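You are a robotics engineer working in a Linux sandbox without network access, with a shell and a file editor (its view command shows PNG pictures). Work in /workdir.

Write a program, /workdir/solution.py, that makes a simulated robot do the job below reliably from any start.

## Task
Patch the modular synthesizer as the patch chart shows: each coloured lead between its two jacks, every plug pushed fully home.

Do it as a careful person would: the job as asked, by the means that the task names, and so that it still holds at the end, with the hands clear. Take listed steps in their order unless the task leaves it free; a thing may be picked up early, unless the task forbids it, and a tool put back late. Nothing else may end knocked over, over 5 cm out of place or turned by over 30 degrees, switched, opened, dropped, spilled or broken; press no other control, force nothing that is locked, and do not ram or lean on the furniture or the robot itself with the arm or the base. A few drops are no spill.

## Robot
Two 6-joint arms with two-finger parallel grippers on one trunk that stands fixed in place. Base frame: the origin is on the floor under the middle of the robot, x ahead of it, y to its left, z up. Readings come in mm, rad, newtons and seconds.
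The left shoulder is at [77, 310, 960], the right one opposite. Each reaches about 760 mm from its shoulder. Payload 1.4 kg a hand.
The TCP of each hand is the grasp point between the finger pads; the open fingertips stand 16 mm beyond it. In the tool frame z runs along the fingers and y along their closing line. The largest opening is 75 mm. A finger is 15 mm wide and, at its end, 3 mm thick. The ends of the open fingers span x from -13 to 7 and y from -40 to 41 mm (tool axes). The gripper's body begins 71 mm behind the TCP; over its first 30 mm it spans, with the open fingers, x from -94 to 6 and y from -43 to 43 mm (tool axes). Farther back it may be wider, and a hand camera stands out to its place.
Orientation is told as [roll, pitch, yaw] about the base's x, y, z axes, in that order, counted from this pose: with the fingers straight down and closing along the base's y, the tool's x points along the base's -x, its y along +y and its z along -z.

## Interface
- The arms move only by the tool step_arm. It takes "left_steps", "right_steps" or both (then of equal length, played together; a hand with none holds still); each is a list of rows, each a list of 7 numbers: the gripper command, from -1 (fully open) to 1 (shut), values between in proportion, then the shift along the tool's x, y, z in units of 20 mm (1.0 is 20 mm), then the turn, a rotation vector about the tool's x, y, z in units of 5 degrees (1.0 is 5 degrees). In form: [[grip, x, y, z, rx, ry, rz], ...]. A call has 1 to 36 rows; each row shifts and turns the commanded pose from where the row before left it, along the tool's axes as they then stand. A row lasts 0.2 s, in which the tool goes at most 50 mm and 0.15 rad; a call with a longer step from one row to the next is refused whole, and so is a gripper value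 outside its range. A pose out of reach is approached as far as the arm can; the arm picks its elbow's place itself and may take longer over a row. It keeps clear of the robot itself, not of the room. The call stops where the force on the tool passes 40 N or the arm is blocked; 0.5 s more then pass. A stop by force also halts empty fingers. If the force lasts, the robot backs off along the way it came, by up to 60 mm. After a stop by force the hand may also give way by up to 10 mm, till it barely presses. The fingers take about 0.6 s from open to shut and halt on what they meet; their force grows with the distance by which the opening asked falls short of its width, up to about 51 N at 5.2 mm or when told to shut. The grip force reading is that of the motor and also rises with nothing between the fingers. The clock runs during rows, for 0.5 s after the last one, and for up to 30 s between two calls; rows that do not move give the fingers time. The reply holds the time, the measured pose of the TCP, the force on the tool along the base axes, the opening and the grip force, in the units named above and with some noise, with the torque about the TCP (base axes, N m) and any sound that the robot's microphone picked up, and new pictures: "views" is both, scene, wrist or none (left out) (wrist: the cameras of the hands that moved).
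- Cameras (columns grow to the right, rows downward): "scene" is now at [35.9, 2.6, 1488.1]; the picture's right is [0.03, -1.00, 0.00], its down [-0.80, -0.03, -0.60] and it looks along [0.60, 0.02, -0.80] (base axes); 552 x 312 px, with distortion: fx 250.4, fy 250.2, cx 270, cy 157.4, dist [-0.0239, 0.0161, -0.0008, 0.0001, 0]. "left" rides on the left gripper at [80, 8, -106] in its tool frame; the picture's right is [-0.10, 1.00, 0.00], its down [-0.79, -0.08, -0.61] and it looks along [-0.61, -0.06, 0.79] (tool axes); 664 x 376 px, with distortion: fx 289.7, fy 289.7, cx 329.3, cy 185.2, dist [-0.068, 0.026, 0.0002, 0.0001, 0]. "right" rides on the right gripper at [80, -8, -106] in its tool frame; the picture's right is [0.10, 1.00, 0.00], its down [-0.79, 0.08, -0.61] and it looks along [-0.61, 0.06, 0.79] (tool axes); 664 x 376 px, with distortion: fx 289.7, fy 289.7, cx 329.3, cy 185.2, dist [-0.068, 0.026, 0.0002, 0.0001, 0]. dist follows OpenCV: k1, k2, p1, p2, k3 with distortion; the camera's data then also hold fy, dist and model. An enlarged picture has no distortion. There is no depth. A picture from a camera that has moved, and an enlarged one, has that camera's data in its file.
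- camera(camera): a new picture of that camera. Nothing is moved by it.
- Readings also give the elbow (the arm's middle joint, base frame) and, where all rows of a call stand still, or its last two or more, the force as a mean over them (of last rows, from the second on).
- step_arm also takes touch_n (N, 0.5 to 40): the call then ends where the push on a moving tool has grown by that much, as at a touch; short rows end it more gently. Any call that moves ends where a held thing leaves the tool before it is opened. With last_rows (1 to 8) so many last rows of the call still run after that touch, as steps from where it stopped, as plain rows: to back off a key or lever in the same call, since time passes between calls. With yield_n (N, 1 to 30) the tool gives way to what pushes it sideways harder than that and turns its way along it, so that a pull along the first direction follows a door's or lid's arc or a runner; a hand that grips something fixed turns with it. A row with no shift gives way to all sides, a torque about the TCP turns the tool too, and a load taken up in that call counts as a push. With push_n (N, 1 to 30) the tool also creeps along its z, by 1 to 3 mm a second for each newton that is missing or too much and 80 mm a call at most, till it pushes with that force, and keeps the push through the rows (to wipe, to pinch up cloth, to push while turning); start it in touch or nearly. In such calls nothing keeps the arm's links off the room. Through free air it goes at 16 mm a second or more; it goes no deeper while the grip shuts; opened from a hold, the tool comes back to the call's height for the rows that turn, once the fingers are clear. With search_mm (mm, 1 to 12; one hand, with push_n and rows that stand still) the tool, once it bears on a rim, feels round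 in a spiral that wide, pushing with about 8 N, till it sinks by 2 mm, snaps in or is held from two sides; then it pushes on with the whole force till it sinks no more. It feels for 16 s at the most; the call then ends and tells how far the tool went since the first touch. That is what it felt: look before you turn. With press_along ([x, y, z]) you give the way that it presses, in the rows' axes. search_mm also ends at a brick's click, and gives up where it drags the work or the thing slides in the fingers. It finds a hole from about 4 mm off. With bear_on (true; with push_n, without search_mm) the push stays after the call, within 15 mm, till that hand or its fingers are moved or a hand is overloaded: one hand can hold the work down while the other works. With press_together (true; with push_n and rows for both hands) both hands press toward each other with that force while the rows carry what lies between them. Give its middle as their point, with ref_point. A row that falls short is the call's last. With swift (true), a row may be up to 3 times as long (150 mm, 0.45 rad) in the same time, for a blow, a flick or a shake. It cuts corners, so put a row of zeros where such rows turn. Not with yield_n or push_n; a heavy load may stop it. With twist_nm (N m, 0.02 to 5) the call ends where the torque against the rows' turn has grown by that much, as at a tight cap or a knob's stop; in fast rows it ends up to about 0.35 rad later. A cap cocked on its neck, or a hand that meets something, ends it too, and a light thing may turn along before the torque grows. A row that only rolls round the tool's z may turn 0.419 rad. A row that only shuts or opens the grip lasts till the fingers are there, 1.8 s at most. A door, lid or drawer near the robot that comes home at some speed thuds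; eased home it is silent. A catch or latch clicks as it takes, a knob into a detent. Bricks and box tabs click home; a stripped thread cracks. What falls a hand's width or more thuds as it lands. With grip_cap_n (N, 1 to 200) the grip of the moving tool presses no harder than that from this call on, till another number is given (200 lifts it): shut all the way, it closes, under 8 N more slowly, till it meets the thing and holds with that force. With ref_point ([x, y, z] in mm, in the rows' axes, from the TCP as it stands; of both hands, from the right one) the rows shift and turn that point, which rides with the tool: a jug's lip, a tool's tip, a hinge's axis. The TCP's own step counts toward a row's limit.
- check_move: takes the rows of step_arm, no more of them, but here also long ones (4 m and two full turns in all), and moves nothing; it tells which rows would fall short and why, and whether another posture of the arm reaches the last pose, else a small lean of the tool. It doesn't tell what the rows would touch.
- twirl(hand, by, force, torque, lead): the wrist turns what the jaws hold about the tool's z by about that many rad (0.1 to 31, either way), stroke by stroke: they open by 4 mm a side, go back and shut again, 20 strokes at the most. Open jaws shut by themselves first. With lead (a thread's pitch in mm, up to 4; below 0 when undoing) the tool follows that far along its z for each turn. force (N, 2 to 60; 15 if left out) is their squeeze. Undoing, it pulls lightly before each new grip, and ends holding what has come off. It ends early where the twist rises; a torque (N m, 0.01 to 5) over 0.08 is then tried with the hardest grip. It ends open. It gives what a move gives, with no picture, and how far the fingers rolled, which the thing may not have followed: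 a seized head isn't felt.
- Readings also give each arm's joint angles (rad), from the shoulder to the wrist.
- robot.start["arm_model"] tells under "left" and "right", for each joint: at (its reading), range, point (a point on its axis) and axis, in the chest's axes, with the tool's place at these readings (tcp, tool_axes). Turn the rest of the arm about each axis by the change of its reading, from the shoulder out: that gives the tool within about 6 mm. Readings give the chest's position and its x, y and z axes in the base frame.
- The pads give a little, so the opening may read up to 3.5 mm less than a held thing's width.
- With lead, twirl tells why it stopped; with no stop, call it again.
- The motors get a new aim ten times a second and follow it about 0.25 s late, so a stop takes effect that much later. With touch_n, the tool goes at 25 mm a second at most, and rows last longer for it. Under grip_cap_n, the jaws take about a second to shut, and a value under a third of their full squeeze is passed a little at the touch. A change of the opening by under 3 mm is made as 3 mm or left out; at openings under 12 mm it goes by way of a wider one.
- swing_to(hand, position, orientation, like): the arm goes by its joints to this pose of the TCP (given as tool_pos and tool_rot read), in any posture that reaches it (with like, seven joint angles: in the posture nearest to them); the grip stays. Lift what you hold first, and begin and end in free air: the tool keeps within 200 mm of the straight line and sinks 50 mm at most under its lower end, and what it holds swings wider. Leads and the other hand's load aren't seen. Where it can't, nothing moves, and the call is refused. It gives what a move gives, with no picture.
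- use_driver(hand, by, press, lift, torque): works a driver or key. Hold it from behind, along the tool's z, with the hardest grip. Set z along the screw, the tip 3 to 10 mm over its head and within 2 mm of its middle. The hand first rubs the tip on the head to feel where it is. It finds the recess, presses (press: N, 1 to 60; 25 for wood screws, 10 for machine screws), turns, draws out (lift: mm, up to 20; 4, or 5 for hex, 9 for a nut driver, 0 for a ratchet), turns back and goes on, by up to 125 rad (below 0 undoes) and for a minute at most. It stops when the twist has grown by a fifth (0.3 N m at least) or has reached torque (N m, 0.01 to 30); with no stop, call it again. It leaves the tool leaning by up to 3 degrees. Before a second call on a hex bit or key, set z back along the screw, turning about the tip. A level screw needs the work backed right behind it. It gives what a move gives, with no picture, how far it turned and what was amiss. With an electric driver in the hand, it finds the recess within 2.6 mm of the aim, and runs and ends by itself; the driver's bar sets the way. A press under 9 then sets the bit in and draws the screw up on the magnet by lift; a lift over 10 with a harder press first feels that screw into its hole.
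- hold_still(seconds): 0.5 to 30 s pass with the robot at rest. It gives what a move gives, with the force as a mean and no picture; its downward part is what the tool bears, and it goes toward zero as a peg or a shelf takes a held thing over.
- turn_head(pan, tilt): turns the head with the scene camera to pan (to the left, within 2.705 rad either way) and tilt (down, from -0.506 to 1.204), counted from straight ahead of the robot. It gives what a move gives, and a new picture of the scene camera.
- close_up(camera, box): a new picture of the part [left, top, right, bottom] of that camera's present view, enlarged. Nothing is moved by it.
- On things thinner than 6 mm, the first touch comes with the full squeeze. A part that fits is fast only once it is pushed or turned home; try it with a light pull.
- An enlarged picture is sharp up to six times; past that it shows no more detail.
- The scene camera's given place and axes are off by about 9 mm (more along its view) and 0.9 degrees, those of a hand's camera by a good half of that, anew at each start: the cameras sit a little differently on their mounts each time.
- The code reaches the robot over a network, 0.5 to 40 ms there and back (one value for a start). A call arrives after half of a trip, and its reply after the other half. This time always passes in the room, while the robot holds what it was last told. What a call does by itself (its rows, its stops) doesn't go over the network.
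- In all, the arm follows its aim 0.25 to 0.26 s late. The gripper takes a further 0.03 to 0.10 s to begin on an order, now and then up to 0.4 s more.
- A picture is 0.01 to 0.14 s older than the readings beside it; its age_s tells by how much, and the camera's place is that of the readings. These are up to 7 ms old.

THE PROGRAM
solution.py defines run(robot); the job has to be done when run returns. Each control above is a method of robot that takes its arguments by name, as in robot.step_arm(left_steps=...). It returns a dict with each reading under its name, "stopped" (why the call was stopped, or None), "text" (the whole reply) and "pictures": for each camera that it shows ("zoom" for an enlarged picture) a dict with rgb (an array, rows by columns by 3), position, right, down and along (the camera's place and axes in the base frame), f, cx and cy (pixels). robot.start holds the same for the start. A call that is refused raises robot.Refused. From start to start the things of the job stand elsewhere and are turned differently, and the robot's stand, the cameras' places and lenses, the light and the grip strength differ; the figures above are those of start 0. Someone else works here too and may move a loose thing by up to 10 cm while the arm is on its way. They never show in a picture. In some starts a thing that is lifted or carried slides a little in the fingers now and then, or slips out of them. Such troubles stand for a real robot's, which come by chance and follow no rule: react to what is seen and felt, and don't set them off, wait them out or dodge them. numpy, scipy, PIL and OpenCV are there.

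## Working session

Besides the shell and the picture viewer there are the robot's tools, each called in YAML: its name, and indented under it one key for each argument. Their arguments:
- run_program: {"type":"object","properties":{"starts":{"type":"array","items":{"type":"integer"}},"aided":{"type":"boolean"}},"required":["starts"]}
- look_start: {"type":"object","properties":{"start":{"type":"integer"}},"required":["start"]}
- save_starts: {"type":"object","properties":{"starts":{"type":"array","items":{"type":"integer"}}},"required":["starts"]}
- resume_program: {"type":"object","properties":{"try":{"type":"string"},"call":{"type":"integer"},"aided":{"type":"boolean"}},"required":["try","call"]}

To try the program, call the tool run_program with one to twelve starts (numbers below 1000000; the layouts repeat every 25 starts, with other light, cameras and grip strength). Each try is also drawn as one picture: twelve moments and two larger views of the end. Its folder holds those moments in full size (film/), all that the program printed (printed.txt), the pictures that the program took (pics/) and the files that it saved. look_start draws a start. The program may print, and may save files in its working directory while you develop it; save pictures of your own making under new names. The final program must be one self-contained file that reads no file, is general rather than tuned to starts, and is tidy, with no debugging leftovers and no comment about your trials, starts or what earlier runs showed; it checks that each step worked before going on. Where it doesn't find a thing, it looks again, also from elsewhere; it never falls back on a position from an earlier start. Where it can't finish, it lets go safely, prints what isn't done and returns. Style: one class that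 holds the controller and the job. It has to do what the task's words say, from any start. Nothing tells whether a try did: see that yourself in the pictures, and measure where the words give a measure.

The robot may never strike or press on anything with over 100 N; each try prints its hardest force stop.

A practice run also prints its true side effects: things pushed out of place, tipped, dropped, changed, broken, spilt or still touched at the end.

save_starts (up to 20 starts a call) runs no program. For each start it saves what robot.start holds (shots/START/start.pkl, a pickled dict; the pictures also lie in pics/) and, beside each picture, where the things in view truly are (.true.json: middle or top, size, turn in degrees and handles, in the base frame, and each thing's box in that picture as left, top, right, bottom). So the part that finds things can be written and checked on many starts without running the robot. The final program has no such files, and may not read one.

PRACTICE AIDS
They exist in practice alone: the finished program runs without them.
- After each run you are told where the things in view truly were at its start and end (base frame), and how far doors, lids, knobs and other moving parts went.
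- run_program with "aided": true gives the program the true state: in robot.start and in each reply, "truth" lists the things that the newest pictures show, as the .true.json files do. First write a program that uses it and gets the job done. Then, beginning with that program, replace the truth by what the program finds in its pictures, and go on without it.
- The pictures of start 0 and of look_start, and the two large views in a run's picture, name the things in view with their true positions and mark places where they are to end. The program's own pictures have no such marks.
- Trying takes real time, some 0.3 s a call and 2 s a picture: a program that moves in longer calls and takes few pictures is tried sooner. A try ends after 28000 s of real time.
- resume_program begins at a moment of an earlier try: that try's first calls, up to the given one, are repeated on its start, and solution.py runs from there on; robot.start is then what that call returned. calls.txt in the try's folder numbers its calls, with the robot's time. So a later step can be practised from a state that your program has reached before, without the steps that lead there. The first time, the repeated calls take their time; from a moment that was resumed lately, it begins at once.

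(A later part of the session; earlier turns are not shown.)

```bash
cd /workdir && sed -n 360,700p part2.py
```

```text
        image = np.max([tinted(self.overview, other) for other in HUES if other != colour], 0)
        line = [(HEEL[0], y, HEEL[2]) for y in np.linspace(-width / 2 - 4, width / 2 + 4, 15)]
        points = np.einsum('nij,mj->nmi', poses[:, :3, :3], line) + poses[:, None, :3, 3]
        return sample(image, project(self.overview, apply(inv(self.head), points)), 0).max(1)

    # ---- planning

    def open_jacks(self, colour):
        return [jack for jack in self.chart[colour] if jack not in self.gaps]

    def is_home(self, jack):
        return jack in self.gaps and self.gaps[jack] < (2.0 if jack in self.snapped else -9)

    def plugs_besides(self, plug):
        return [other for plugs in self.loose.values() for other in plugs if other is not plug]

    def staleness(self, colour, poses):
        """How often the fingers have been set down in about this way before."""
        count = np.zeros(len(poses))
        for T in self.attempts[colour]:
            count += (np.linalg.norm(poses[:, :3, 3] - T[:3, 3], axis=1)
                      + 30 * np.linalg.norm(poses[:, :3, 1] - T[:3, 1], axis=1)) < 12
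        return count

    def plan_grasps(self, colour):
        """Ways to take a lying plug and put it straight into a jack: cost, hand, plug, jack."""
        plans = []
        for plug, hand in itertools.product(self.loose[colour], SIDE):
            x, y, _ = apply(inv(self.synth), plug[:3, 3])
            jacks = sorted(self.open_jacks(colour), key=lambda jack: abs(JACK_Y[jack] - y))
            partners = [apply(inv(self.synth), other[:3, 3])[1] for other in self.loose[colour] if other is not plug]
            jack = jacks[-1] if partners and abs(y - JACK_Y[jacks[-1]]) < abs(partners[0] - JACK_Y[jacks[-1]]) < 160 else jacks[0]
            grasp = plug @ inv(self.HOLD)
            slack = min(self.solve(hand, T)[1] for T in (grasp, shifted(grasp, 50 * UP),
                                                         self.at(0, 30, (-20, JACK_Y[jack], JACK_Z))))
            body, fingers = np.ravel(self.clearance(grasp[None], 22, self.plugs_besides(plug)))
            stale = self.staleness(colour, grasp[None])[0]
            if slack > 0.02 and body > 6 and fingers > 0 and stale < 2 and (x < 0 or abs(y) > 177):
                cost = 0.1 / slack + 4 / (fingers + 2) + self.clutter(colour, grasp[None], 24)[0] + 2 * stale
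                plans.append((cost + abs(JACK_Y[jacks[0]] - y) / 100, hand, plug, jack))
        return plans

    def plan_pinches(self, colour):
        """Ways to pinch a lead's cable so as to lay it elsewhere: cost, hand, pinch."""
        ends = [(plug, plug, range(3, 24, 2)) for plug in self.loose[colour]]
        if not ends:
            ends = [(None, self.synth @ pose(p=(-self.gaps[jack], JACK_Y[jack], JACK_Z)), range(18, 48, 2))
                    for jack in self.chart[colour] if jack in self.gaps]
        headings, tilts = (grid.ravel() for grid in np.meshgrid(np.arange(-114, 115, 6), np.arange(15, 49, 3)))
        attitudes = np.array([attitude(*pair) for pair in zip(headings, tilts)])
        plans = []
        for plug, end, places in ends:
            cable = trace_cable(self.overview, tinted(self.overview, colour), self.head, end, self.board[2, 3])
            for i, hand in itertools.product([i for i in places if i + 2 < len(cable)], SIDE):
                point, way, slip = self.on_ground(cable[i], 3) - 3 * UP, cable[i - 2] - cable[i + 2], 5 * i + 5
                if plug is None:
                    way, slip = -way, CABLE_L - slip
                turned = np.abs((np.degrees(np.arctan2(way[1], way[0])) - headings + 180) % 360 - 180)
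                skew = np.minimum(turned, 180 - turned)
                poses = np.tile(np.eye(4), (len(headings), 1, 1))
                poses[:, :3, :3], poses[:, :3, 3] = attitudes, point - attitudes @ (HEEL - [2, 0, 0])
                slack = self.solve(hand, poses)[1]
                for width, least, most in ((32, 0, 30), (42, 30, 45), (54, 45, 58)):
                    able = np.flatnonzero((slack > 0) & (skew >= least) & (skew < most))
                    if not len(able) or apply(inv(self.board), point)[0] < -128:
                        continue
                    body, fingers = self.clearance(poses[able], width, self.plugs_besides(None))
                    cost = (abs(slip - 30) / 40 + skew[able] / 30 + np.abs(tilts[able] - 25) / 15
                            + 0.1 / (slack[able] + 0.03) + np.maximum(25 - body, 0) / 6 + 4 * (turned[able] > 90)
                            + 5 * self.clutter(colour, poses[able], width) + 2 * self.staleness(colour, poses[able])
                            + 99 * ((body < 8) | (fingers < 3)))
                    cost += 2 * (np.mean(JACK_Y[self.chart[colour]]) * SIDE[hand] < 0)
                    cost += 6 * any((other[1, 3] - point[1]) * SIDE[hand] > 0 and other[0, 3] > self.synth[0, 3] + CASE_D
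                                    for name in HUES if name != colour for other in self.loose[name])
                    best = able[cost.argmin()]
                    if cost.min() < 99:
                        pinch = Pinch(poses[best], width, plug, slip + PLUG_L + CONE_L, turned[best] > 90)
                        plans.append((cost.min(), hand, pinch))
        return plans

    def plan_spot(self, colour, hand, pinch, partner):
        """Where to set the pinching fingers down so that their plug lies free to be taken: x and y."""
        x, ys = max(-38 - pinch.lead, -128), np.arange(-330, 331, 10.0)
        spots = np.array([self.synth @ pose(p=(x + pinch.lead, y, 0)) for y in ys])
        spots[:, 2, 3] = self.ground(spots[:, :3, 3]) + PLUG_W / 2
        grasps, apart = spots @ inv(self.HOLD), np.abs(ys - partner)
        fingers = self.clearance(grasps, 44, self.plugs_besides(pinch.plug))[1]
        unfit = ((apart < 55) | (fingers < 0) | (self.solve(hand, grasps)[1] < 0.1)
                 | (self.ground(spots[:, :3, 3], 22) != self.ground(spots[:, :3, 3], -22))
                 | ((x + pinch.lead > -25) & (np.abs(ys) < 215)))
        cost = (np.abs(ys[:, None] - JACK_Y[self.open_jacks(colour)]).min(1) / 100 + np.maximum(apart - 90, 0) / 40
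                + np.abs(ys - apply(inv(self.synth) @ pinch.pose, TIP)[1]) / 300
                + 5 * self.clutter(colour, grasps, 56) + self.staleness(colour, grasps) + 9 * unfit)
        return x, ys[cost.argmin()]

    def plan_seating(self, jack, gap, synth=None):
        """For each hand that can push a plug home while the other holds the synth down: both tool poses."""
        plans = {}
        for hand, side in SIDE.items():
            push = self.at(0, 55, (-gap - 13, JACK_Y[jack], JACK_Z - 1), synth)
            holds = [self.at(80 * side, 45, (24, y, CASE_H + 2), synth)
                     for y in JACK_Y[jack] - side * np.array([60, 75, 90, 110, 130]) if abs(y) < 168]
            holds = [hold for hold in holds if self.solve(OTHER[hand], hold)[1] > 0.1]
            if holds and self.reaches(hand, push):
                plans[hand] = push, holds[0]
        return plans

    # ---- steps of the job

    def measure_arms(self):
        """Learn where the hands truly are by looking at the synth from several postures."""
        middle = self.synth[:3, 3] * [1, 0.5, 1]
        for height in (150, 190, 230):
            hands = [hand for hand in SIDE if self.grip[hand] < 0]
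            if hands:
                self.move({hand: [pose(attitude(0, 0), middle + (-150, 110 * SIDE[hand], height))] for hand in hands}, rest=1)
            for hand in hands:
                if self.find_fingertips(hand):
                    self.set_jaws(hand, 0)
        for heading, tilt, x, y, spread, z in ((0, 25, -80, 0, 110, 150), (0, 30, -50, 100, 110, 70),
                                               (0, 45, -60, -100, 110, 80), (35, 28, 40, 0, 130, 150),
                                               (0, 30, -70, 0, 110, 110), (15, 20, -100, 0, 140, 90)):
            if min(map(len, self.sightings.values())) >= 4:
                break
            self.move({hand: [pose(attitude(-side * heading, tilt), middle + (x, y + side * spread, z))]
                       for hand, side in SIDE.items()}, 30, rest=1)
            for hand in SIDE:
                seen = self.sight_synth(hand)
                if seen is not None:
                    self.calibrate(hand, self.synth @ inv(seen) @ self.camera(hand))
        return min(map(len, self.sightings.values())) >= 2

    def hover(self, colour, hand, T, width):
        self.attempts[colour].append(T)
        self.set_jaws(hand, width)
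        return self.move({hand: [shifted(T, 140 * UP), shifted(T, 40 * UP)]}, rest=1)

    def take_cable(self, colour, hand, pinch):
        T = pinch.pose
        if not self.hover(colour, hand, T, pinch.width):
            return False
        if pinch.plug is not None:
            seen = self.sight_plug(hand, colour, pinch.plug)
            if seen is None:
                return False
            T = shifted(T, apply(seen, [-PLUG_L, 0, 0]) - apply(pinch.plug, [-PLUG_L, 0, 0]))
        self.ease({hand: shifted(T, 14 * UP)})
        self.ease({hand: shifted(T, -4 * UP)})
        return 0.7 < self.jaws(hand, 0, grip_cap_n=25) < 8

    def lay_lead(self, colour, hand, pinch):
        """Pinch the cable, and lay the lead where its plugs can be taken, apart from each other."""
        side, to_synth = SIDE[hand], inv(self.synth)
        x, y, _ = apply(to_synth @ pinch.pose, TIP)
        heading, tilt = -side * 95 * pinch.turned, min(35, np.degrees(np.arccos(-pinch.pose[2, 2])))
        partners = [(0, JACK_Y[jack]) for jack in self.chart[colour] if jack in self.gaps]
        partners += [apply(to_synth, plug[:3, 3])[:2] for plug in self.loose[colour] if plug is not pinch.plug]
        if partners and partners[0][0] < CASE_D and x < CASE_D:
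            end = self.plan_spot(colour, hand, pinch, partners[0][1])
            carry = [shifted(pinch.pose, 65 * UP)]
            lower = [self.at(heading, tilt, (end[0], y, 60)), self.at(heading, tilt, (*end, 55))]
        else:
            end = self.plan_spot(colour, hand, pinch, 260 * side)
            carry = [shifted(pinch.pose, 120 * UP), self.at(heading, tilt, (min(x, 160), 250 * side, 280)),
                     self.at(heading, tilt, (0, 260 * side, 280))]
            lower = [self.at(heading, tilt, (-15, 260 * side, 150)),
                     self.at(heading, tilt, (-55, (260 * side + end[1]) / 2, 70)), self.at(heading, tilt, (*end, 25))]
        last = self.at(heading, tilt, (*end, 0))
        last = shifted(last, (self.ground(apply(last, TIP)) + 3 - apply(last, HEEL)[2]) * UP)
        if self.take_cable(colour, hand, pinch) and self.move({hand: carry}, 28):
            self.move({hand: lower + [last]}, 18)
        self.jaws(hand, 22)

    def take_plug(self, colour, hand, plug):
        if not self.hover(colour, hand, plug @ inv(self.HOLD), 22):
            return False
        plug = self.sight_plug(hand, colour, plug)
        if plug is None:
            return False
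        grasp = level(plug) @ inv(self.HOLD)
        self.ease({hand: shifted(grasp, 16 * UP)})
        if np.linalg.norm(self.miss(hand, grasp)[:2]) > 3:
            self.ease({hand: shifted(grasp, 12 * UP)})
        self.ease({hand: grasp})
        if self.miss(hand, grasp)[2] < -5:
            return False
        return 9 < self.jaws(hand, 0, grip_cap_n=200) < 13.5

    def guide_pin(self, hand, colour, jack, held, offset):
        """Bring the held plug's pin up to the jack's mouth by sight; gives the synth and the plug as last seen."""
        synth, (aside, up) = self.synth, offset
        for gaps in ((12, 8), (4, 1.2, -1.5)):
            synth, held = self.sight_synth(hand, synth), self.sight_held(hand, colour, held)
            if synth is None or held is None:
                return None, None
            for gap in gaps:
                target = pose(level(synth)[:3, :3], apply(synth, (-PIN_L - gap, JACK_Y[jack] + aside, JACK_Z + up)))
                for _ in range(3 if 0 < gap < 5 else 1):
                    self.ease({hand: target @ inv(held)})
                    pin = apply(inv(target) @ self.true_pose(hand) @ held, [PIN_L, 0, 0])
                    if np.hypot(pin[1], pin[2]) < 0.4 + 0.25 * gap:
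                        break
        return synth, held

    def start_plug(self, colour, hand, jack):
        """Carry the held plug to its jack and press it in lightly; gives the gap left, or None."""
        x, y, _ = apply(inv(self.synth) @ self.true_pose(hand), TIP)
        front = (-PIN_L - 17 - 16, JACK_Y[jack])
        corner = [self.at(0, 30, (front[0], np.clip(y, -205, 205), 55))] if x > -40 and abs(y) > 177 else []
        here = self.aim(hand)
        path = [shifted(here, (self.synth[2, 3] + 55 - apply(here, TIP)[2]) * UP), *corner,
                self.at(0, 30, (*front, 58)), self.at(0, 30, (*front, JACK_Z - 2))]
        if not self.move({hand: path}, 24, rest=1):
            return None
        held = self.HOLD
        for offset in self.AIM_OFFSETS:
            synth, held = self.guide_pin(hand, colour, jack, held, offset)
            if synth is None:
                return None
            way = level(synth)[:3, 0]
            back = self.command_for(hand, shifted(self.aim(hand), -8 * way))
            presses = [self.loaded(hand, self.command[hand], force * way) for force in (2, 4, 6.5, 9, 9, 9, 4)]
            self.play({hand: presses + [back]}, rest=1)
            depth = apply(inv(synth) @ self.true_pose(hand) @ held, [PIN_L, 0, 0])[0]
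            if depth > 0.5:
                self.move({hand: [self.true_pose(hand)]})
                return max(PIN_L - depth, 0)
            self.move({hand: [shifted(self.aim(hand), -8 * way)]}, rest=1)
        return None

    def put_down(self, hand):
        """Let go of a plug that isn't in a jack, close over the ground."""
        here = self.aim(hand)
        x = apply(inv(self.synth) @ here, TIP)[0]
        if self.width(hand) > 2 and apply(here, TIP)[2] > self.synth[2, 3] + 12:
            here = shifted(here, min(0, -55 - x) * self.synth[:3, 0])
            self.move({hand: [here, shifted(here, (self.ground(here[:3, 3]) + 7 - apply(here, TIP)[2]) * UP)]}, 15)
        self.jaws(hand, 24)

    def plug_in(self, colour, hand, plug, jack):
        gap = self.start_plug(colour, hand, jack) if self.take_plug(colour, hand, plug) else None
        if gap is None:
            return self.put_down(hand)
        self.jaws(hand, 24)
        if hand in self.plan_seating(jack, gap):
            self.move({hand: [shifted(self.aim(hand), 45 * UP)]})
            self.seat(hand, jack, gap)

    def seat(self, hand, jack, gap):
        """Push a started plug home in ever firmer strokes while the other hand holds the synth down."""
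        other = OTHER[hand]
        push, hold = self.plan_seating(jack, gap)[hand]
        self.set_jaws(hand, 24)
        self.set_jaws(other, 0)
        high = self.aim(hand)[2, 3] > push[2, 3] + 110
        if not self.move({hand: [shifted(push, 110 * UP)] * int(high) + [shifted(push, 40 * UP)],
                          other: [shifted(hold, 70 * UP), shifted(hold, 25 * UP)]}, rest=1):
            return
        synth = self.sight_synth(hand)
        plans = {} if synth is None else self.plan_seating(jack, gap, synth)
        if hand not in plans or np.linalg.norm(synth[:3, 3] - self.synth[:3, 3]) > 15:
            return
        push = plans[hand][0]
        self.ease({hand: shifted(push, 14 * UP), other: shifted(hold, 8 * UP)})
        self.ease({hand: push, other: shifted(hold, -3 * UP)})
        if 9 < self.jaws(hand, 0, grip_cap_n=200) < 13.5:
            start = {each: self.true_pose(each) for each in SIDE}
            for force in np.arange(self.seating_force, 38, 4):
                done = self.stroke(hand, force, gap + self.miss(hand, start[hand]) @ self.synth[:3, 0])
                if 'snap' in self.state['text']:
                    self.snapped.add(jack)
                    self.seating_force = force
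                if (jack in self.snapped or not done or np.linalg.norm(self.miss(other, start[other])) > 10
                        or np.linalg.norm(self.miss(hand, start[hand])) > gap + 6):
                    break
        self.jaws(hand, 24)

    def stroke(self, hand, force, gap):
        """Press the gripped plug along its pin and ease off again, with the other hand's weight on the synth."""
        other, way = OTHER[hand], self.synth[:3, 0]
        home, top = shifted(self.reading(hand), max(gap, 0) * way), shifted(self.reading(other), -3 * UP)
        weight = -min(force + 2, 30) * (UP + 0.2 * way)
        rising = np.linspace(0, 1, 2 + int(force / 5))[1:].tolist()
        falling = rising[-2::-1] + [0]
        return self.play({hand: [self.loaded(hand, home, part * force * way) for part in [0] + rising + [1] * 3 + falling],
                          other: [self.loaded(other, top, part * weight) for part in rising + [1] * 5 + falling]})

    def next_step(self):
        """Do the most pressing thing that is left; tells whether there was any."""
        colours = [colour for colour in self.chart if self.tries[colour] < 14]
        for colour in colours:
            for jack in self.chart[colour]:
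                if jack in self.gaps and not self.is_home(jack):
                    self.snapped.discard(jack)
                    for hand in sorted(self.plan_seating(jack, self.gaps[jack]), key=lambda hand: -SIDE[hand] * JACK_Y[jack]):
                        self.tries[colour] += 1
                        self.seat(hand, jack, max(self.gaps[jack], 0))
                        return True
        colours = [colour for colour in colours if self.open_jacks(colour)]
        begun = [colour for colour in colours if len(self.open_jacks(colour)) == 1 or any(
            apply(inv(self.synth), plug[:3, 3])[0] < CASE_D for plug in self.loose[colour])]
        for group in (begun, colours):
            for planner, step in ((self.plan_grasps, self.plug_in), (self.plan_pinches, self.lay_lead)):
                plans = [(plan[0], colour, *plan[1:]) for colour in group for plan in planner(colour)]
                if plans:
                    _, colour, *plan = min(plans, key=lambda plan: plan[0])
                    self.tries[colour] += 1
                    step(colour, *plan)
                    return True
        return False

    def prepare(self):
        self.park()
        if not self.find_synth():
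            return 'the synthesizer was not found'
        if not self.find_chart():
            return 'the patch chart could not be read'
        if not self.measure_arms():
            return 'the hand cameras did not find the synthesizer'
        return None

    def patch(self):
        while self.survey() and self.next_step():
            pass

    def run(self):
        trouble = self.prepare()
        if trouble:
            return print('Not done:', trouble)
        self.patch()
        for colour, jacks in self.chart.items():
            for jack in jacks:
                if not self.is_home(jack):
                    print(f'Not done: the {colour} plug is not home in jack {jack + 1} from the left')
```

```bash
cd /workdir && cat dev.py e1.py mk.py mock.py; cat an.py sh.py; cat /tmp/s.py /tmp/f.py /tmp/g.py; ls; ls runs* 2>/dev/null | head -80
```

```text
import pickle, time, traceback
SKIP=('robot','state','views','overview')
def dump(p): return pickle.dumps({k:v for k,v in p.__dict__.items() if k not in SKIP and not callable(v)})
class Stop(Exception): pass
class Logged:
    def __init__(s,robot): s._r=robot;s.start=robot.start;s.Refused=robot.Refused;s.log=[];s.p=None;s.tag='';s.truth=None
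    def __getattr__(s,name):
        def f(**kw):
            v=dump(s.p)
            r=getattr(s._r,name)(**kw)
            st=r if 'left_tool_pos' in r else s.p.state
            e=dict(n=N0+len(s.log)+1,name=name,kw=kw,tag=s.tag,text=r['text'],stopped=r['stopped'],truth=r.get('truth'),state={k:v for k,v in st.items() if k not in('pictures','truth','arm_model')},vars=v)
            if r.get('pictures'):
                e['pictures']={c:{**{k:v for k,v in p.items() if k not in('rgb',)},'png':cv2.imencode('.png',p['rgb'])[1]} for c,p in r['pictures'].items()}
            if r.get('truth'): s.truth=r['truth'];true_synth(s.p)
            s.log.append(e)
            if name=='step_arm':
                for l in r['text'].split('\n'):
                    if not l.startswith(('left_','right_','chest','head','time','truth','left joints','right joints','stops so far')) and l.strip(): print('    >',e['n'],l[:200])
                if r['stopped']: print('    STOPPED',e['n'],r['stopped'])
            return r
        return f
def now(p): return f"[{N0+len(p.robot.log)} t{p.state['time']:.0f}]"
def things(p):
    t=p.robot.truth
    return [] if not t else t['things'] if isinstance(t,dict) else t
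TS=[None]
def true_synth(p):
    for sy in things(p):
        if sy['name']=='modular synthesizer':
            R=turn([0,0,np.radians(sy['yaw']+90)]);S=pose(R,np.array(sy['centre'])+R@[-42,0,0]);S[2,3]=753;TS[0]=S
    return TS[0]
def true_near(p,c):
    S=true_synth(p)
    if S is None: return ''
    pl=[(apply(inv(S),a['centre']),a) for a in things(p) if a['name']=='patch plug']
    if not pl: return ''
    m,a=min(pl,key=lambda x:np.linalg.norm(x[0]-c))
    return f" TRUE {m.round(1)} hd{a['yaw']%180-90:.0f} tilt{a['tilt']} err {(c-m).round(1)}"
def fmt(p,T,S=None):
    D=inv(p.synth if S is None else S)@T;c=apply(D,[-11.5,0,0])
    return f"{c.round(1)} hd{heading_of(D):.0f} pitch{-np.degrees(np.arcsin(D[2,0])):.1f}"+true_near(p,c)
def tip(p,h):
    T=inv(p.synth)@p.true_pose(h);C=inv(p.synth)@p.aim(h)
    return f"{h[0]} tip{apply(T,TIP).round(1)} lag{(T[:3,3]-C[:3,3]).round(1)} w{p.width(h)}"
def hook(name,before=None,after=None):
    f=getattr(Patcher,name)
    def g(p,*a,**k):
        old=p.robot.tag;p.robot.tag=name
        if before: before(p,*a,**k)
        t=time.process_time();r=f(p,*a,**k);p.robot.tag=old
        if after: after(p,r,*a,**k)
        return r
    setattr(Patcher,name,g)
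LAST={}
def a_survey(p,r):
    S=true_synth(p)
    print(now(p),'SURVEY',r,'synth',(inv(p.board)@p.synth)[:2,3],round(heading_of(inv(p.board)@p.synth),1),'true',None if S is None else (S[:2,3],round(heading_of(S),1)))
    for j,g in p.gaps.items(): print('    jack',j,'gap',round(g,1),j in p.snapped,true_near(p,np.array([-g-11.5,JACK_Y[j],30])))
    for c,l in p.loose.items():
        for T in l:
            if c not in LAST or min(np.linalg.norm(T-U) for U in LAST[c]+[T*9])>4: print('    ',c,fmt(p,T))
        LAST[c]=l
def b_step(p):
    if STOP(p): raise Stop()
def a_held(p,r,h,c,H):
    if r is None: print(now(p),'  held None',p.width(h));return
    D=pose(attitude(0,30))@pose(p=-TIP)@r
    print(now(p),'  held foot',D[:3,3].round(1),'rot',np.degrees(turn_of(D[:3,:3])).round(1),'| in synth',fmt(p,p.true_pose(h)@r,LAST.get('S')));LAST['H']=r
def a_synth(p,r,h,g=None):
    if r is not None: LAST['S']=r;D=inv(p.synth)@r
    print(now(p),'  synth by',h,None if r is None else (D[:3,3].round(1),np.degrees(turn_of(D[:3,:3])).round(1)))
def a_ease(p,r,targets,*a,**k):
    print(now(p),'   ease',' | '.join(tip(p,h)+f" miss{p.miss(h,T).round(1)}" for h,T in targets.items()))
def enter(n):
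    def b(p,*a):
        LAST['in']=n;a=[y for x in a for y in ([x.pose,x.width,x.lead,x.turned] if isinstance(x,Pinch) else [x])];print(now(p),n.upper(),*[x if not isinstance(x,np.ndarray) else apply(inv(p.synth)@x,TIP).round(0).tolist()+np.degrees([np.arctan2(-x[0,1],x[1,1]),np.arccos(-x[2,2])]).round(0).tolist() for x in a])
    return b
for n in ('lay_lead','take_plug','start_plug','seat','put_down'): hook(n,enter(n),lambda p,r,*a:print(now(p),' ->',r))
hook('plan_spot',None,lambda p,r,*a:print(now(p),'  spot',r))
hook('survey',None,a_survey);hook('next_step',b_step)
hook('sight_plug',None,lambda p,r,h,c,g:print(now(p),'  plug',None if r is None else fmt(p,r)+f' guess off {(r-g)[:3,3].round(1)}'))
hook('sight_held',None,a_held);hook('sight_synth',None,a_synth);hook('ease',None,a_ease);hook('stroke',None,lambda p,r,h,f,g:print(now(p),'   stroke',f,round(g,1),r,' | '.join(tip(p,x)+str(p.state[x+'_ft_force']) for x in (h,OTHER[h]))))
hook('jaws',None,lambda p,r,h,w,**k:print(now(p),'   jaws',w,tip(p,h)))
hook('find_fingertips',None,lambda p,r,h:print(now(p),'fingertips',h,r))
hook('measure_arms',None,lambda p,r:print(now(p),'ARMS',r,p.chart,p.synth[:3,3],[np.degrees(p.errors[h][:6]) for h in SIDE]))
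def STOP(p): return False
def job(p):
    if RESUME is None: p.run()
    else: p.patch()
def run(robot):
    np.set_printoptions(suppress=True,linewidth=200,precision=2)
    r=Logged(robot)
    if RESUME is None: p=r.p=Patcher(r)
    else:
        p=Patcher.__new__(Patcher);p.__dict__.update(pickle.loads(RESUME));p.robot=r;p.state=robot.start
        r.p=p;p.views={c:r.camera(camera=c)['pictures'][c] for c in ('scene','left','right')}
    try: job(p)
    except Stop: print('stopped early')
    except Exception: traceback.print_exc(file=__import__('sys').stdout)
    finally:
        pickle.dump(dict(start=robot.start,log=r.log,vars=dump(p)),open('log.pkl','wb'))
def STOP(p): return p.state['time']>105
def b_stroke(p,h,f,g):
    if 'cm' in LAST: return
    LAST['cm']=1;call=p.call;got={}
    def fake(name,**k): got.update(k);return dict(stopped='x',text='')
    c,w=dict(p.command),dict(p.wound);p.call=fake;_stroke(p,h,30,g);del p.call;p.command,p.wound=c,w
    print('CHECK',p.robot.check_move(**got)['text'][:600])
def a_stroke(p,r,h,f,g):
    S=p.sight_synth(h)
    if S is not None: print('       tip in seen synth',apply(inv(S)@p.true_pose(h),TIP).round(1),true_near(p,apply(inv(S)@p.true_pose(h),TIP)))
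_stroke=Patcher.stroke

def stroke(p,h,f,g):
    b_stroke(p,h,f,g);r=_stroke(p,h,f,g);st=p.state;a_stroke(p,r,h,f,g);p.state=st;return r
Patcher.stroke=stroke
import sys,pickle,glob
# python3 mk.py exp.py [run call]   (exp.py may be -)
core=open('part1.py').read()+open('part2.py').read();open('core.py','w').write(core)
src=core+open('dev.py').read()+(open(sys.argv[1]).read() if sys.argv[1]!='-' else '')
if len(sys.argv)>2:
    d=sorted(glob.glob(f'runs/*{sys.argv[2]}*'))[-1];L=pickle.load(open(d+'/log.pkl','rb'));n=int(sys.argv[3])
    nxt=[e for e in L['log'] if e['n']==n+1]
    src+='\nRESUME=%r\nN0=%d\n'%((nxt[0] if nxt else L)['vars'],n)
else: src+='\nRESUME=None\nN0=0\n'
open('solution.py','w').write(src)
import sys,pickle,glob
src=open('/workdir/core.py').read()+open('/workdir/dev.py').read()+'\nRESUME=None\nN0=0\n'
exec(src)
np.set_printoptions(suppress=True,linewidth=200,precision=2)
L=pickle.load(open(sorted(glob.glob(f'/workdir/runs/*{sys.argv[1]}*'))[-1]+'/log.pkl','rb'))
e=[e for e in L['log'] if e['n']==6][0]
P=dict(list(e['pictures'].values())[0]);P['rgb']=cv2.imdecode(P['png'],1)
V=pickle.loads(e['vars'])
class R:
    class Refused(Exception): pass
    def __init__(s):
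        s.start=L['start'];s.st={k:v for k,v in s.start.items() if k!='pictures'};s.w=11.1;s.rows=0
        s.T={h:pose(Rotation.from_euler('xyz',s.st[h+'_tool_rot']).as_matrix()@FINGERS_DOWN,s.st[h+'_tool_pos']) for h in SIDE}
    def step_arm(s,**k):
        n=set()
        for h in SIDE:
            rows=k.get(h+'_steps')
            if rows is None: continue
            assert 1<=len(rows)<=36;n.add(len(rows))
            for r in rows:
                assert np.linalg.norm(r[1:4])*20<=50 and np.linalg.norm(r[4:])*np.radians(5)<=.15,r
                s.T[h]=nudge(s.T[h],np.r_[np.radians(5)*np.array(r[4:]),20*np.array(r[1:4])])
                q,st=inverse(inv(s.p.base[h])@s.T[h],SIDE[h])
                lo,hi=s.p.limits[h]
                if st>515.5 or (q<lo-.04).any() or (q>hi+.04).any(): print('!!!!! row out of reach',h,st,q)
                t=apply(inv(s.p.synth)@s.T[h],hand_points(20)) if s.p.synth is not None else None
                if t is not None and not (len(rows)>8 and LAST.get("in") in("seat","start_plug") and s.p.robot.tag=="play"):
                    d=box_distance(t,(0,-177,-50),(84,177,68)).min()
                    if d<0: print('!!!!! in synth',h,d)
            s.st=dict(s.st);s.st[h+'_tool_pos']=s.T[h][:3,3].copy();s.st[h+'_tool_rot']=Rotation.from_matrix(s.T[h][:3,:3]@FINGERS_DOWN).as_euler('xyz')
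            s.st[h+'_gripper_width']=max((1-rows[-1][0])*37.5,2 if LAST.get('in')=='lay_lead' else 11.1)
        assert len(n)==1
        s.st['time']+=.2*n.pop()+.5
        return dict(s.st,text='snap' if len(k.get('left_steps',[]))>17 and LAST.get('in')=='seat' else '',stopped=None)
r0=R();r=Logged(r0);p=r.p=r0.p=Patcher(r)
p.park();p.synth=p.board=V['synth'];p.head=V['head'];p.chart={'red': [0, 5], 'yellow': [1, 2], 'green': [4, 7], 'blue': [6, 8]};p.overview=P
p.loose={c:p.find_loose(c) for c in HUES}
p.find_fingertips=lambda h:True
p.sight_synth=lambda h,g=None:LAST.__setitem__('S',p.synth) or p.synth
p.sight_plug=lambda h,c,g:g
p.sight_held=lambda h,c,H:H
p.measure_arms()
sp=p.start_plug
def start_plug(*a):
    p.AIM_OFFSETS=[(0,0)];sp(*a);return 6.
p.start_plug=start_plug
lay,pin=p.lay_lead,p.plug_in
def lay_lead(c,h,*a):
    lay(c,h,*a);s=SIDE[h]
    p.loose[c]=[p.synth@pose(turn([0,0,.1]),(-20,250*s,-7)),p.synth@pose(turn([0,0,-.3]),(-60,300*s,-7))]
    m=tinted(p.overview,c)>.2;m=cv2.dilate(m.astype(np.uint8),np.ones((3,3)))>0;p.overview['rgb'][m]=128;[p.overview.pop(k,0) for k in ['hsv',*HUES]]
def plug_in(c,h,plug,j):
    pin(c,h,plug,j);p.gaps[j]=0;p.loose[c]=[x for x in p.loose[c] if x is not plug]
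p.lay_lead,p.plug_in=lay_lead,plug_in
p.survey=lambda:p.park() or True
p.patch();print(p.gaps,p.snapped,p.state['time'],len(r.log))
import pickle,glob,sys,time
exec(open('/workdir/core.py').read())
from mont import mont
np.set_printoptions(suppress=True,linewidth=200,precision=2)
def load(d):
    if not d.startswith('runs'): d=sorted(glob.glob(f'/workdir/runs/*{d}*'))[-1]
    return pickle.load(open(d+'/log.pkl','rb'))
def pic(e):
    p=dict(list(e['pictures'].values())[0]);p['rgb']=cv2.imdecode(p['png'],1);return p
def ctl(L,e):
    p=Patcher.__new__(Patcher);p.__dict__.update(pickle.loads(e['vars']));p.state=e['state'];p.views=dict(L['start'].get('pictures',{}));return p
def bgr(p,label=None):
    im=p['rgb'][...,::-1].copy()
    if label: cv2.putText(im,str(label),(4,14),0,.5,(0,255,255),1)
    return im
def dots(im,uv,col=(0,255,0),r=1):
    for u in np.reshape(uv,(-1,2)):
        if np.abs(u).max()<1e4: cv2.circle(im,(int(round(u[0])),int(round(u[1]))),r,col,-1)
    return im
def sheet(L,ns=None,cols=3,scale=1,flip=True):
    ims=[]
    for e in L['log']:
        if 'pictures' in e and (ns is None or e['n'] in ns):
            p=pic(e)
            if flip and e['kw'].get('camera') in('left','right'): p['rgb']=p['rgb'][::-1,::-1]
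            ims.append(bgr(p,f"{e['n']} {e['tag']}"))
    mont(ims,'/tmp/m.png',cols,scale)
exec(open('an.py').read())
# python3 sh.py run cols scale [ns...]
L=load(sys.argv[1]);ns=[int(a) for a in sys.argv[4:]] or None
sheet(L,ns,int(sys.argv[2]),float(sys.argv[3]))
exec(open('/workdir/an.py').read());exec(open('arms.py').read())
for d in sorted(glob.glob('runs/'+sys.argv[1]+'*')):
    L=load(d);print(d)
    for i,e in enumerate(L['log']):
        if e['name']=='step_arm' and 'left_steps' in e['kw'] and 'right_steps' in e['kw'] and e['n']>55 and e['tag']=='stroke' and len(e['kw']['left_steps'])>11:
            p=ctl(L,L['log'][i-1]);p.__dict__.update(pickle.loads(e['vars']))
            T=dict(p.command);q0={h:p.joints(h) for h in SIDE};gs=[];best={h:(0,) for h in SIDE}
            if max(p.grip.values())<1 or min(p.grip.values())<1: continue
            for rl,rr in zip(e['kw']['left_steps'],e['kw']['right_steps']):
                for h,r in (('left',rl),('right',rr)):
                    T[h]=nudge(T[h],np.r_[np.radians(5)*np.array(r[4:]),20*np.array(r[1:4])])
                    dq=p.joints(h,T[h])-q0[h];W=np.linalg.solve(jac(h,q0[h]).T,K*dq)
                    if np.linalg.norm(W[:3])>best[h][0]: best[h]=(np.linalg.norm(W[:3]),W,dq,apply(inv(p.synth)@p.true_pose(h,T[h]),TIP))
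                gs.append(gap(p,{h:p.joints(h,T[h]) for h in SIDE}))
            p2=ctl(L,e)
            print(e['n'],len(gs),'gap',gap(p,q0).round(),np.round(gs[:9]),'dt',round(e['state']['time']-p.state['time'],1),e['stopped'] and e['stopped'][:30],'snap' in e['text'])
            for h in SIDE: print('    ',h[0],'W',best[h][1].round(1),'dq',best[h][2],'after',apply(inv(p.synth)@p2.true_pose(h),TIP).round(1),e['state'][h+'_ft_force'],'cond',np.linalg.svd(np.linalg.inv(jac(h,q0[h]).T)[:3])[1][0].round(1))
exec(open('/workdir/an.py').read())
import sys
seqs=[]
for d in sorted(glob.glob('runs/017*')+glob.glob('runs/016_start10')+sum([glob.glob(f'runs/{a}*') for a in sys.argv[1:]],[])):
    L=load(d);log=L['log']
    for h in SIDE:
        S=[]
        for i,e in enumerate(log[:-1]):
            if e['name']=='step_arm' and h+'_steps' in e['kw'] and i:
                a=ctl(L,log[i-1]);a.command=pickle.loads(e['vars'])['command'];b=ctl(L,e)
                T=a.command[h];qs=[a.joints(h,T)]
                for r in e['kw'][h+'_steps']:
                    T=nudge(T,np.r_[np.radians(5)*np.array(r[4:]),20*np.array(r[1:4])]);qs.append(a.joints(h,T))
                dq=np.diff(qs,axis=0)*1e3;da=(b.joints(h)-a.joints(h))*1e3
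                t=apply(inv(b.synth)@b.true_pose(h),TIP) if b.synth is not None else np.zeros(3)
                use=len(dq)<=2 and np.abs(dq).max()>0.5 and abs(b.width(h)-11)<1 and abs(a.width(h)-11)<1 and t[2]>15 and t[0]<-27.5 and np.abs(qs[0]-a.joints(h)).max()<.025
                S.append((dq,da,use))
        seqs.append(S)
def model(j,d,lam):
    res=[]
    for S in seqs:
        s=0
        for dq,da,use in S:
            s0=s
            for x in dq[:,j]:
                s=np.clip(s+x*lam,-d,d) if lam>0 else d*np.sign(x)+(s-d*np.sign(x))*np.exp(lam*abs(x)/max(d,.01))
            if use: res.append(da[j]-(dq[:,j].sum()-(s-s0)))
    return np.array(res)
for j in range(6):
    print(j,len(model(j,0,1)),'d0',model(j,0,1).std().round(2),sorted([(model(j,d,l).std().round(2),d,l) for d in (1,2,3,4,5,6,8,10) for l in (1,.7,.5,.3,-1,-.5,-.25)])[:5])
exec(open('/workdir/an.py').read())
ims=[]
for d in sorted(glob.glob('runs/'+sys.argv[1]+'*')):
    L=load(d);es=[e for e in L['log'] if 'pictures' in e]
    z=[e for e in es if e['tag']=='survey' and e['name']=='close_up']
    ims+=[bgr(pic(z[-2]),d),bgr(pic(z[-1]),z[-1]['n'])]
mont(ims,'/tmp/m.png',2,1.2)
an.py
arms.py
core.py
dev.py
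e1.py
lib.py
mk.py
mock.py
mont.py
old
part1.py
part2.py
pics
reach.py
runs
sh.py
shots
solution.py
start0
v2.py
003_start0
004_start0
005_start0
006_start0
006_start3
006_start8
007_start1
007_start10
007_start15
007_start21
007_start23
007_start6
008_start0
009_start0
010_start0
011_start0
012_start0
013_start0
014_start0
015_start0
016_start0
016_start10
016_start21
016_start6
017_start0
017_start10
017_start21
017_start6
018_start0
018_start10
018_start21
018_start6
```

```bash
cd /workdir && cat runs/018_start6/printed.txt | cut -c1-260
```

```text
[6 t7] fingertips left True
[7 t7] fingertips right True
[9 t9]   synth by left (array([ 17.2, -37.3,  28.2]), array([-6.1, -5.9,  0.9]))
[10 t9]   synth by right (array([ 3.9, -8.6,  0.1]), array([ 1.1,  1.4, -0.6]))
[12 t11]   synth by left (array([-2.5,  4.9,  0.5]), array([0.3, 0. , 0.5]))
[13 t11]   synth by right (array([-1.3,  3. , -0.5]), array([ 0.5, -0.7,  0.2]))
[15 t14]   synth by left (array([ 0.3, -2.7,  3.9]), array([-0.3, -0.4,  0.3]))
[16 t14]   synth by right (array([ 1.8, -2.1, -2.4]), array([ 0. , -0.2,  0.4]))
[18 t16]   synth by left (array([ 0.7,  0.1, -3.3]), array([-0.1,  0.6,  0. ]))
[19 t16]   synth by right (array([-1.3, -0.9, -1.5]), array([-0.4,  0.8, -0. ]))
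[19 t16] ARMS True {'red': [0, 5], 'yellow': [1, 2], 'green': [4, 7], 'blue': [6, 8]} [444.88  91.07 753.39] [array([ 0.3 , -1.18,  1.04,  7.05,  1.62, -1.46]), array([-0.53, -1.5 ,  2.22, -1.76,  0.83, -1.23])]
[22 t19] SURVEY True synth [ 0.03 -0.03] -0.0 true (array([450.,  80.]), np.float64(0.0))
     red [262.5  23.7   2. ] hd0 pitch-0.0 TRUE [260.  23.   2.] hd0 tilt90 err [2.5 0.7 0. ]
     red [262.3  67.5   2. ] hd0 pitch-0.0 TRUE [260.  67.   2.] hd0 tilt90 err [2.3 0.5 0. ]
     yellow [259.8 157.3   2. ] hd0 pitch-0.0 TRUE [260. 157.   2.] hd0 tilt90 err [-0.2  0.3  0. ]
     yellow [261.  113.4   2. ] hd0 pitch-0.0 TRUE [260. 113.   2.] hd0 tilt90 err [1.  0.4 0. ]
     green [ 263.4 -156.8    2. ] hd0 pitch-0.0 TRUE [ 260. -157.    2.] hd0 tilt90 err [3.4 0.2 0. ]
     green [ 263.2 -111.7    2. ] hd6 pitch-0.0 TRUE [ 260. -113.    2.] hd0 tilt90 err [3.2 1.3 0. ]
     blue [263.7 -22.2   2. ] hd0 pitch-0.0 TRUE [260. -23.   2.] hd0 tilt90 err [3.7 0.8 0. ]
     blue [263.9 -66.1   2. ] hd0 pitch-0.0 TRUE [260. -67.   2.] hd0 tilt90 err [3.9 0.9 0. ]
[22 t19] LAY_LEAD yellow left [210.0, 156.0, -2.0, -30.0, 27.0] 42 67.0 False
[22 t19]   spot (-105.0, np.float64(170.0))
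[24 t24]   plug None
[25 t25]    jaws 22 l tip[207.9 156.6  37.3] lag[-1.7 -0.  -0.3] w22.1
[25 t25]  -> None
[28 t29] SURVEY True synth [ 0.02 -0.01] -0.0 true (array([450.,  80.]), np.float64(0.0))
[28 t29] LAY_LEAD yellow left [190.0, 157.0, -2.0, -30.0, 27.0] 32 87.0 False
[28 t29]   spot (-125.0, np.float64(170.0))
[30 t34]   plug [263.1 154.5  -2.6] hd-1 pitch1.7 TRUE [260. 157.   2.] hd0 tilt90 err [ 3.1 -2.5 -4.6] guess off [ 3.2 -3.1 -4.9]
[31 t35]    ease l tip[191.  155.6   8.1] lag[0.7 1.5 7.3] w32.2 miss[ 2.  -1.3 -0.6]
[32 t36]    ease l tip[195.4 154.3  -5.9] lag[0.4 1.8 9.2] w32.2 miss[-2.4 -0.1 -4.6]
[33 t38]    jaws 0 l tip[199.2 153.2  -5.9] lag[4.  0.8 9. ] w2.5
[36 t48]    jaws 22 l tip[-123.2  169.9    2.7] lag[ 1.8 -0.1  1.1] w21.6
[36 t48]  -> None
[39 t51] SURVEY True synth [-0.01 -0.04] -0.0 true (array([451.,  80.]), np.float64(0.0))
     yellow [-54.4 173.7   2. ] hd0 pitch-0.0 TRUE [-56. 174.   3.] hd2 tilt94 err [ 1.6 -0.3 -1. ]
     yellow [-47.2 226.4  -7. ] hd0 pitch-0.0 TRUE [-47. 227.  -7.] hd3 tilt90 err [-0.2 -0.6  0. ]
[39 t51] TAKE_PLUG yellow left [-41.0, 174.0, 18.0, -0.0, 180.0]
[41 t54]   plug [-56.6 172.7   2.8] hd2 pitch-1.2 TRUE [-56. 174.   3.] hd2 tilt94 err [-0.6 -1.3 -0.2] guess off [-2.3 -0.6  1.1]
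[42 t55]    ease l tip[-62.9 173.7  17.2] lag[ 1.4 -0.2  1. ] w21.6 miss[ 0.7 -1.2 -0.1]
[43 t56]    ease l tip[-61.3 173.3   3.5] lag[2.3 0.6 3.4] w21.6 miss[-0.8 -0.7 -2.4]
[44 t57]    jaws 0 l tip[-61.4 172.5   3.6] lag[ 2.2 -0.2  3.5] w10.6
[44 t57]  -> True
[44 t57] START_PLUG yellow left 2
[46 t59]   synth by left (array([-1.1, -1.3, -0.6]), array([ 0.1, -0.2, -0. ]))
[47 t59]   held foot [15.7 -0.1 -0.3] rot [ 0.1 -1.8 -0.3] | in synth [-40.2  83.3  32.4] hd-0 pitch-1.8 TRUE [-40.  83.  31.] hd1 tilt94 err [-0.2  0.3  1.4]
[48 t60]    ease l tip[-43.   81.3  28.2] lag[-0.6 -1.4  1. ] w10.6 miss[ 0.1 -0.1  2. ]
[49 t61]    ease l tip[-38.2  81.9  30.9] lag[ 0.  -0.9  1.6] w10.6 miss[-0.6 -0.7 -0.6]
[50 t61]   synth by left (array([-0.3,  0.6, -0.7]), array([0.1, 0.1, 0.2]))
[51 t61]   held foot [16.  -0.  -0.4] rot [-0.1 -2.1  0. ] | in synth [-33.2  81.4  30.4] hd0 pitch-0.3 TRUE [-34.  81.  30.] hd0 tilt92 err [0.8 0.4 0.4]
[52 t62]    ease l tip[-34.5  82.1  30.4] lag[ 0.1 -1.7  1.5] w10.6 miss[-0.   0.9  0. ]
[53 t63]    ease l tip[-31.2  83.   31.2] lag[-1.  -1.   1.8] w10.6 miss[-0.4 -0.  -0.8]
[54 t63]    ease l tip[-31.   83.4  29.9] lag[ 0.5 -0.8  1.4] w10.6 miss[-0.7 -0.4  0.6]
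[55 t64]    ease l tip[-30.2  82.8  30.3] lag[-0.  -1.5  1.6] w10.6 miss[1.3 0.2 0.1]
[57 t67]  -> 8.37724734339034
[58 t68]    jaws 24 l tip[-24.5  81.1  29.8] lag[ 0.3  0.7 -1. ] w23.8
[59 t69] SEAT left 2 8.37724734339034
[61 t73]   synth by left (array([-0.7, -0.6,  0.9]), array([0.1, 0.4, 0.2]))
[62 t74]    ease l tip[-21.5  81.6  44.6] lag[ 1.9 -1.4  2.9] w23.8 miss[-0.6  0.3 -0.3] | r tip[24.3 22.  78. ] lag[ 2.4 -0.8  4.7] w0.0 miss[-0.2  0.5  0. ]
[63 t75]    ease l tip[-23.4  82.6  29.3] lag[ 0.1 -2.3  2.3] w23.8 miss[ 1.1 -0.8  0.7] | r tip[25.5 24.2 73.5] lag[ 3.9  0.9 11. ] w0.0 miss[-1.4 -1.6 -6.4]
[64 t76]    jaws 0 l tip[-23.6  83.2  28.6] lag[-0.1 -1.7  1.6] w10.9
[64 t76]    stroke 30 8.4 False l tip[-23.6  83.2  28.6] lag[0. 0. 0.] w10.9[-1.7, 0.1, 1.8] | r tip[25.4 24.3 73.6] lag[0. 0. 0.] w0.0[-1.1, -1.8, 2.7]
CHECK every row is in reach
    > 66 stopped in row 8 (left hand): the force on the tool passed its limit at 40 N (the readings are from after the stop); the commanded pose is now the measured one
    STOPPED 66 stopped in row 8 (left hand): the force on the tool passed its limit at 40 N (the readings are from after the stop); the commanded pose is now the measured one
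[66 t78]    stroke 22.0 8.4 False l tip[-21.4  84.7  28.9] lag[0. 0. 0.] w10.9[-2.0, -1.5, 0.2] | r tip[26.2 26.6 74.3] lag[0. 0. 0.] w0.0[-2.4, -2.1, 1.3]
[67 t78]   synth by left (array([ 0.3,  2.4, -0.1]), array([0.2, 0.3, 0.6]))
       tip in seen synth [-21.1  82.6  28.6]  TRUE [-16.  82.  29.] hd0 tilt93 err [-5.1  0.6 -0.4]
[68 t79]    jaws 24 l tip[-17.7  85.7  31.6] lag[3.5 1.  2.5] w24.1
[68 t79]  -> None
[71 t83] SURVEY True synth [-0.09  0.08] 0.0 true (array([450.,  80.]), np.float64(0.0))
    jack 2 gap 5.2 False  TRUE [-16.  83.  29.] hd0 tilt92 err [-0.7 -0.5  1. ]
     yellow [-56.9 232.2  -7. ] hd48 pitch-0.0 TRUE [-56. 231.  -5.] hd48 tilt85 err [-0.9  1.2 -2. ]
[71 t83] SEAT left 2 5.209950994966107
[73 t88]   synth by left (array([0.3, 0.1, 1.1]), array([0. , 0.2, 0.3]))
[74 t89]    ease l tip[-17.6  84.4  41.2] lag[4.6 6.5 3.5] w24.1 miss[-0.7 -1.8  2.9] | r tip[22.1 19.4 74.9] lag[-6.9 -5.7 -9.8] w0.0 miss[1.8 3.  3. ]
[75 t90]    ease l tip[-17.3  80.8  31.8] lag[5.6 5.  5.3] w24.1 miss[-1.   1.6 -1.7] | r tip[24.6 23.9 73.8] lag[-4.3 -6.3 -3.3] w0.0 miss[-0.6 -1.3 -6.7]
[76 t91]    jaws 0 l tip[-17.4  81.2  31.3] lag[5.4 5.3 4.8] w11.2
[77 t95]    stroke 22.0 5.2 True l tip[-14.   84.5  31. ] lag[-1.6  3.5 -0.2] w10.9[-8.0, 1.3, 3.4] | r tip[19.3 23.6 72.9] lag[-5.  -0.2  2.2] w0.0[-0.2, -1.0, 1.8]
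[78 t95]   synth by left (array([ 0.9,  2.3, -0.2]), array([0.2, 0.3, 0.7]))
       tip in seen synth [-14.   82.5  30.8]  TRUE [-15.  83.  29.] hd0 tilt92 err [ 1.  -0.5  1.8]
    > 79 heard: snap
    > 79 stopped in row 9 (right hand): the arm was blocked (hand on something outside); the commanded pose is now the measured one
    STOPPED 79 stopped in row 9 (right hand): the arm was blocked (hand on something outside); the commanded pose is now the measured one
[79 t97]    stroke 26.0 1.8 False l tip[-12.3  84.5  31.6] lag[0. 0. 0.] w10.9[-0.5, -2.4, -2.2] | r tip[22.2 27.2 74.4] lag[0. 0. 0.] w0.0[-5.9, -4.5, 1.1]
[80 t97]   synth by left (array([0.5, 2.2, 0.4]), array([0.2, 0.3, 0.6]))
       tip in seen synth [-12.2  82.6  30.9]  TRUE [-13.  83.  29.] hd0 tilt92 err [ 0.8 -0.4  1.9]
[81 t98]    jaws 24 l tip[-11.   86.   32.9] lag[1.3 1.5 1.2] w24.1
[81 t98]  -> None
[84 t102] SURVEY True synth [-0.22  0.2 ] -0.0 true (array([450.,  80.]), np.float64(0.0))
    jack 2 gap 1.6 True  TRUE [-13.  83.  29.] hd0 tilt92 err [-0.1 -0.5  1. ]
[84 t102] TAKE_PLUG yellow left [-49.0, 244.0, 9.0, 54.0, 180.0]
[86 t106]   plug [-58.2 232.8  -7.2] hd48 pitch5.4 TRUE [-57. 231.  -5.] hd49 tilt85 err [-1.2  1.8 -2.2] guess off [-0.2 -1.2 -1.3]
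[87 t107]    ease l tip[-64.1 230.6   4.8] lag[5.  3.5 6.5] w21.0 miss[ 2.4 -2.1  0.9]
[88 t108]    ease l tip[-61.1 227.1   2.3] lag[1.  4.6 5.3] w21.0 miss[-0.5  1.3 -0.7]
[89 t108]    ease l tip[-62.4 228.1 -10.5] lag[5.  1.7 6.8] w21.0 miss[0.7 0.4 0.2]
[90 t109]    jaws 0 l tip[-63.1 229.5 -10.6] lag[4.4 3.1 6.8] w11.2
[90 t109]  -> True
[90 t109] START_PLUG yellow left 1
[92 t112]   synth by left (array([-1.7, -1.8, -0.8]), array([-0. ,  0.1, -0.2]))
[93 t112]   held foot [16.4  0.2  1.6] rot [0.6 6.8 0.3] | in synth [-33.6 123.1  40.5] hd2 pitch4.6 TRUE [-34. 123.  40.] hd2 tilt86 err [0.4 0.1 0.5]
[94 t114]    ease l tip[-44.4 114.9  24.8] lag[5.8 5.2 7.4] w11.2 miss[ 1.1 -1.1  0.8]
[95 t114]    ease l tip[-39.5 114.6  26.1] lag[2.4 5.7 6.3] w11.2 miss[ 0.3 -0.9 -0.5]
[96 t114]   synth by left (array([ 0.5,  0.4, -0.4]), array([0. , 0.2, 0.3]))
[97 t114]   held foot [15.6  0.6  2. ] rot [0.9 7.2 1.2] | in synth [-35.8 114.8  30.2] hd0 pitch0.1 TRUE [-33. 114.  31.] hd-1 tilt91 err [-2.8  0.8 -0.8]
[98 t115]    ease l tip[-31.7 114.2  26.1] lag[2.6 5.1 6. ] w11.2 miss[-1.5  1.2 -0.2]
[99 t116]    ease l tip[-29.8 115.1  26.5] lag[3.5 4.1 6.8] w11.2 miss[-0.6  0.3 -0.6]
[100 t117]    ease l tip[-30.  114.9  26.4] lag[4.8 3.3 7.9] w11.2 miss[-0.4  0.5 -0.5]
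[101 t118]    ease l tip[-31.4 115.7  25.5] lag[4.3 2.9 7.7] w11.2 miss[ 1.  -0.2  0.4]
[102 t118]    ease l tip[-29.8 114.4  25.4] lag[1.7 3.  7.1] w11.2 miss[2.  1.  0.3]
[104 t121]  -> 9.440397844860382
[105 t122]    jaws 24 l tip[-22.8 118.5  25.5] lag[ 1.5  4.2 -0.3] w24.1
[106 t123] SEAT left 1 9.440397844860382
[108 t127]   synth by left (array([-0.3, -0.5,  0.6]), array([-0. ,  0.4,  0.1]))
[109 t129]    ease l tip[-23.7 116.1  43.2] lag[5.  6.2 6.3] w24.1 miss[ 0.9 -1.1  0.5] | r tip[21.5 53.7 75.9] lag[ -9.9  -8.4 -28.1] w0.0 miss[2.3 1.7 2.1]
[110 t129]    ease l tip[-24.5 116.   28.2] lag[3.5 7.1 5.1] w24.1 miss[ 1.6 -1.   1.5] | r tip[26.4 56.8 74.2] lag[ -5.6  -7.2 -11.9] w0.0 miss[-2.2 -1.1 -7.1]
[111 t130]    jaws 0 l tip[-24.6 114.8  28.2] lag[3.3 5.9 5. ] w11.2
    > 112 stopped in row 9 (right hand): the arm was blocked (hand on something outside); the commanded pose is now the measured one
    STOPPED 112 stopped in row 9 (right hand): the arm was blocked (hand on something outside); the commanded pose is now the measured one
[112 t132]    stroke 26.0 9.4 False l tip[-20.6 117.6  28.5] lag[0. 0. 0.] w10.9[-2.6, -0.1, -3.2] | r tip[10.9 60.  72.1] lag[0. 0. 0.] w0.0[-7.0, -6.7, 5.1]
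[113 t132]   synth by left (array([ 0.5,  2.1, -0.4]), array([0.2, 0.2, 0.5]))
       tip in seen synth [-20.2 115.7  28.5]  TRUE [-16. 116.  29.] hd0 tilt93 err [-4.2 -0.3 -0.5]
[114 t134]    jaws 24 l tip[-19.9 119.   29.3] lag[0.6 1.3 0.7] w24.1
[114 t134]  -> None
[117 t138] SURVEY True synth [-0.25  0.38] -0.1 true (array([450.,  80.]), np.float64(0.0))
    jack 1 gap 4.4 False  TRUE [-16. 116.  30.] hd0 tilt90 err [ 0.1 -0.5  0. ]
    jack 2 gap 1.6 True  TRUE [-13.  83.  30.] hd0 tilt91 err [-0.1 -0.5  0. ]
stopped early
```

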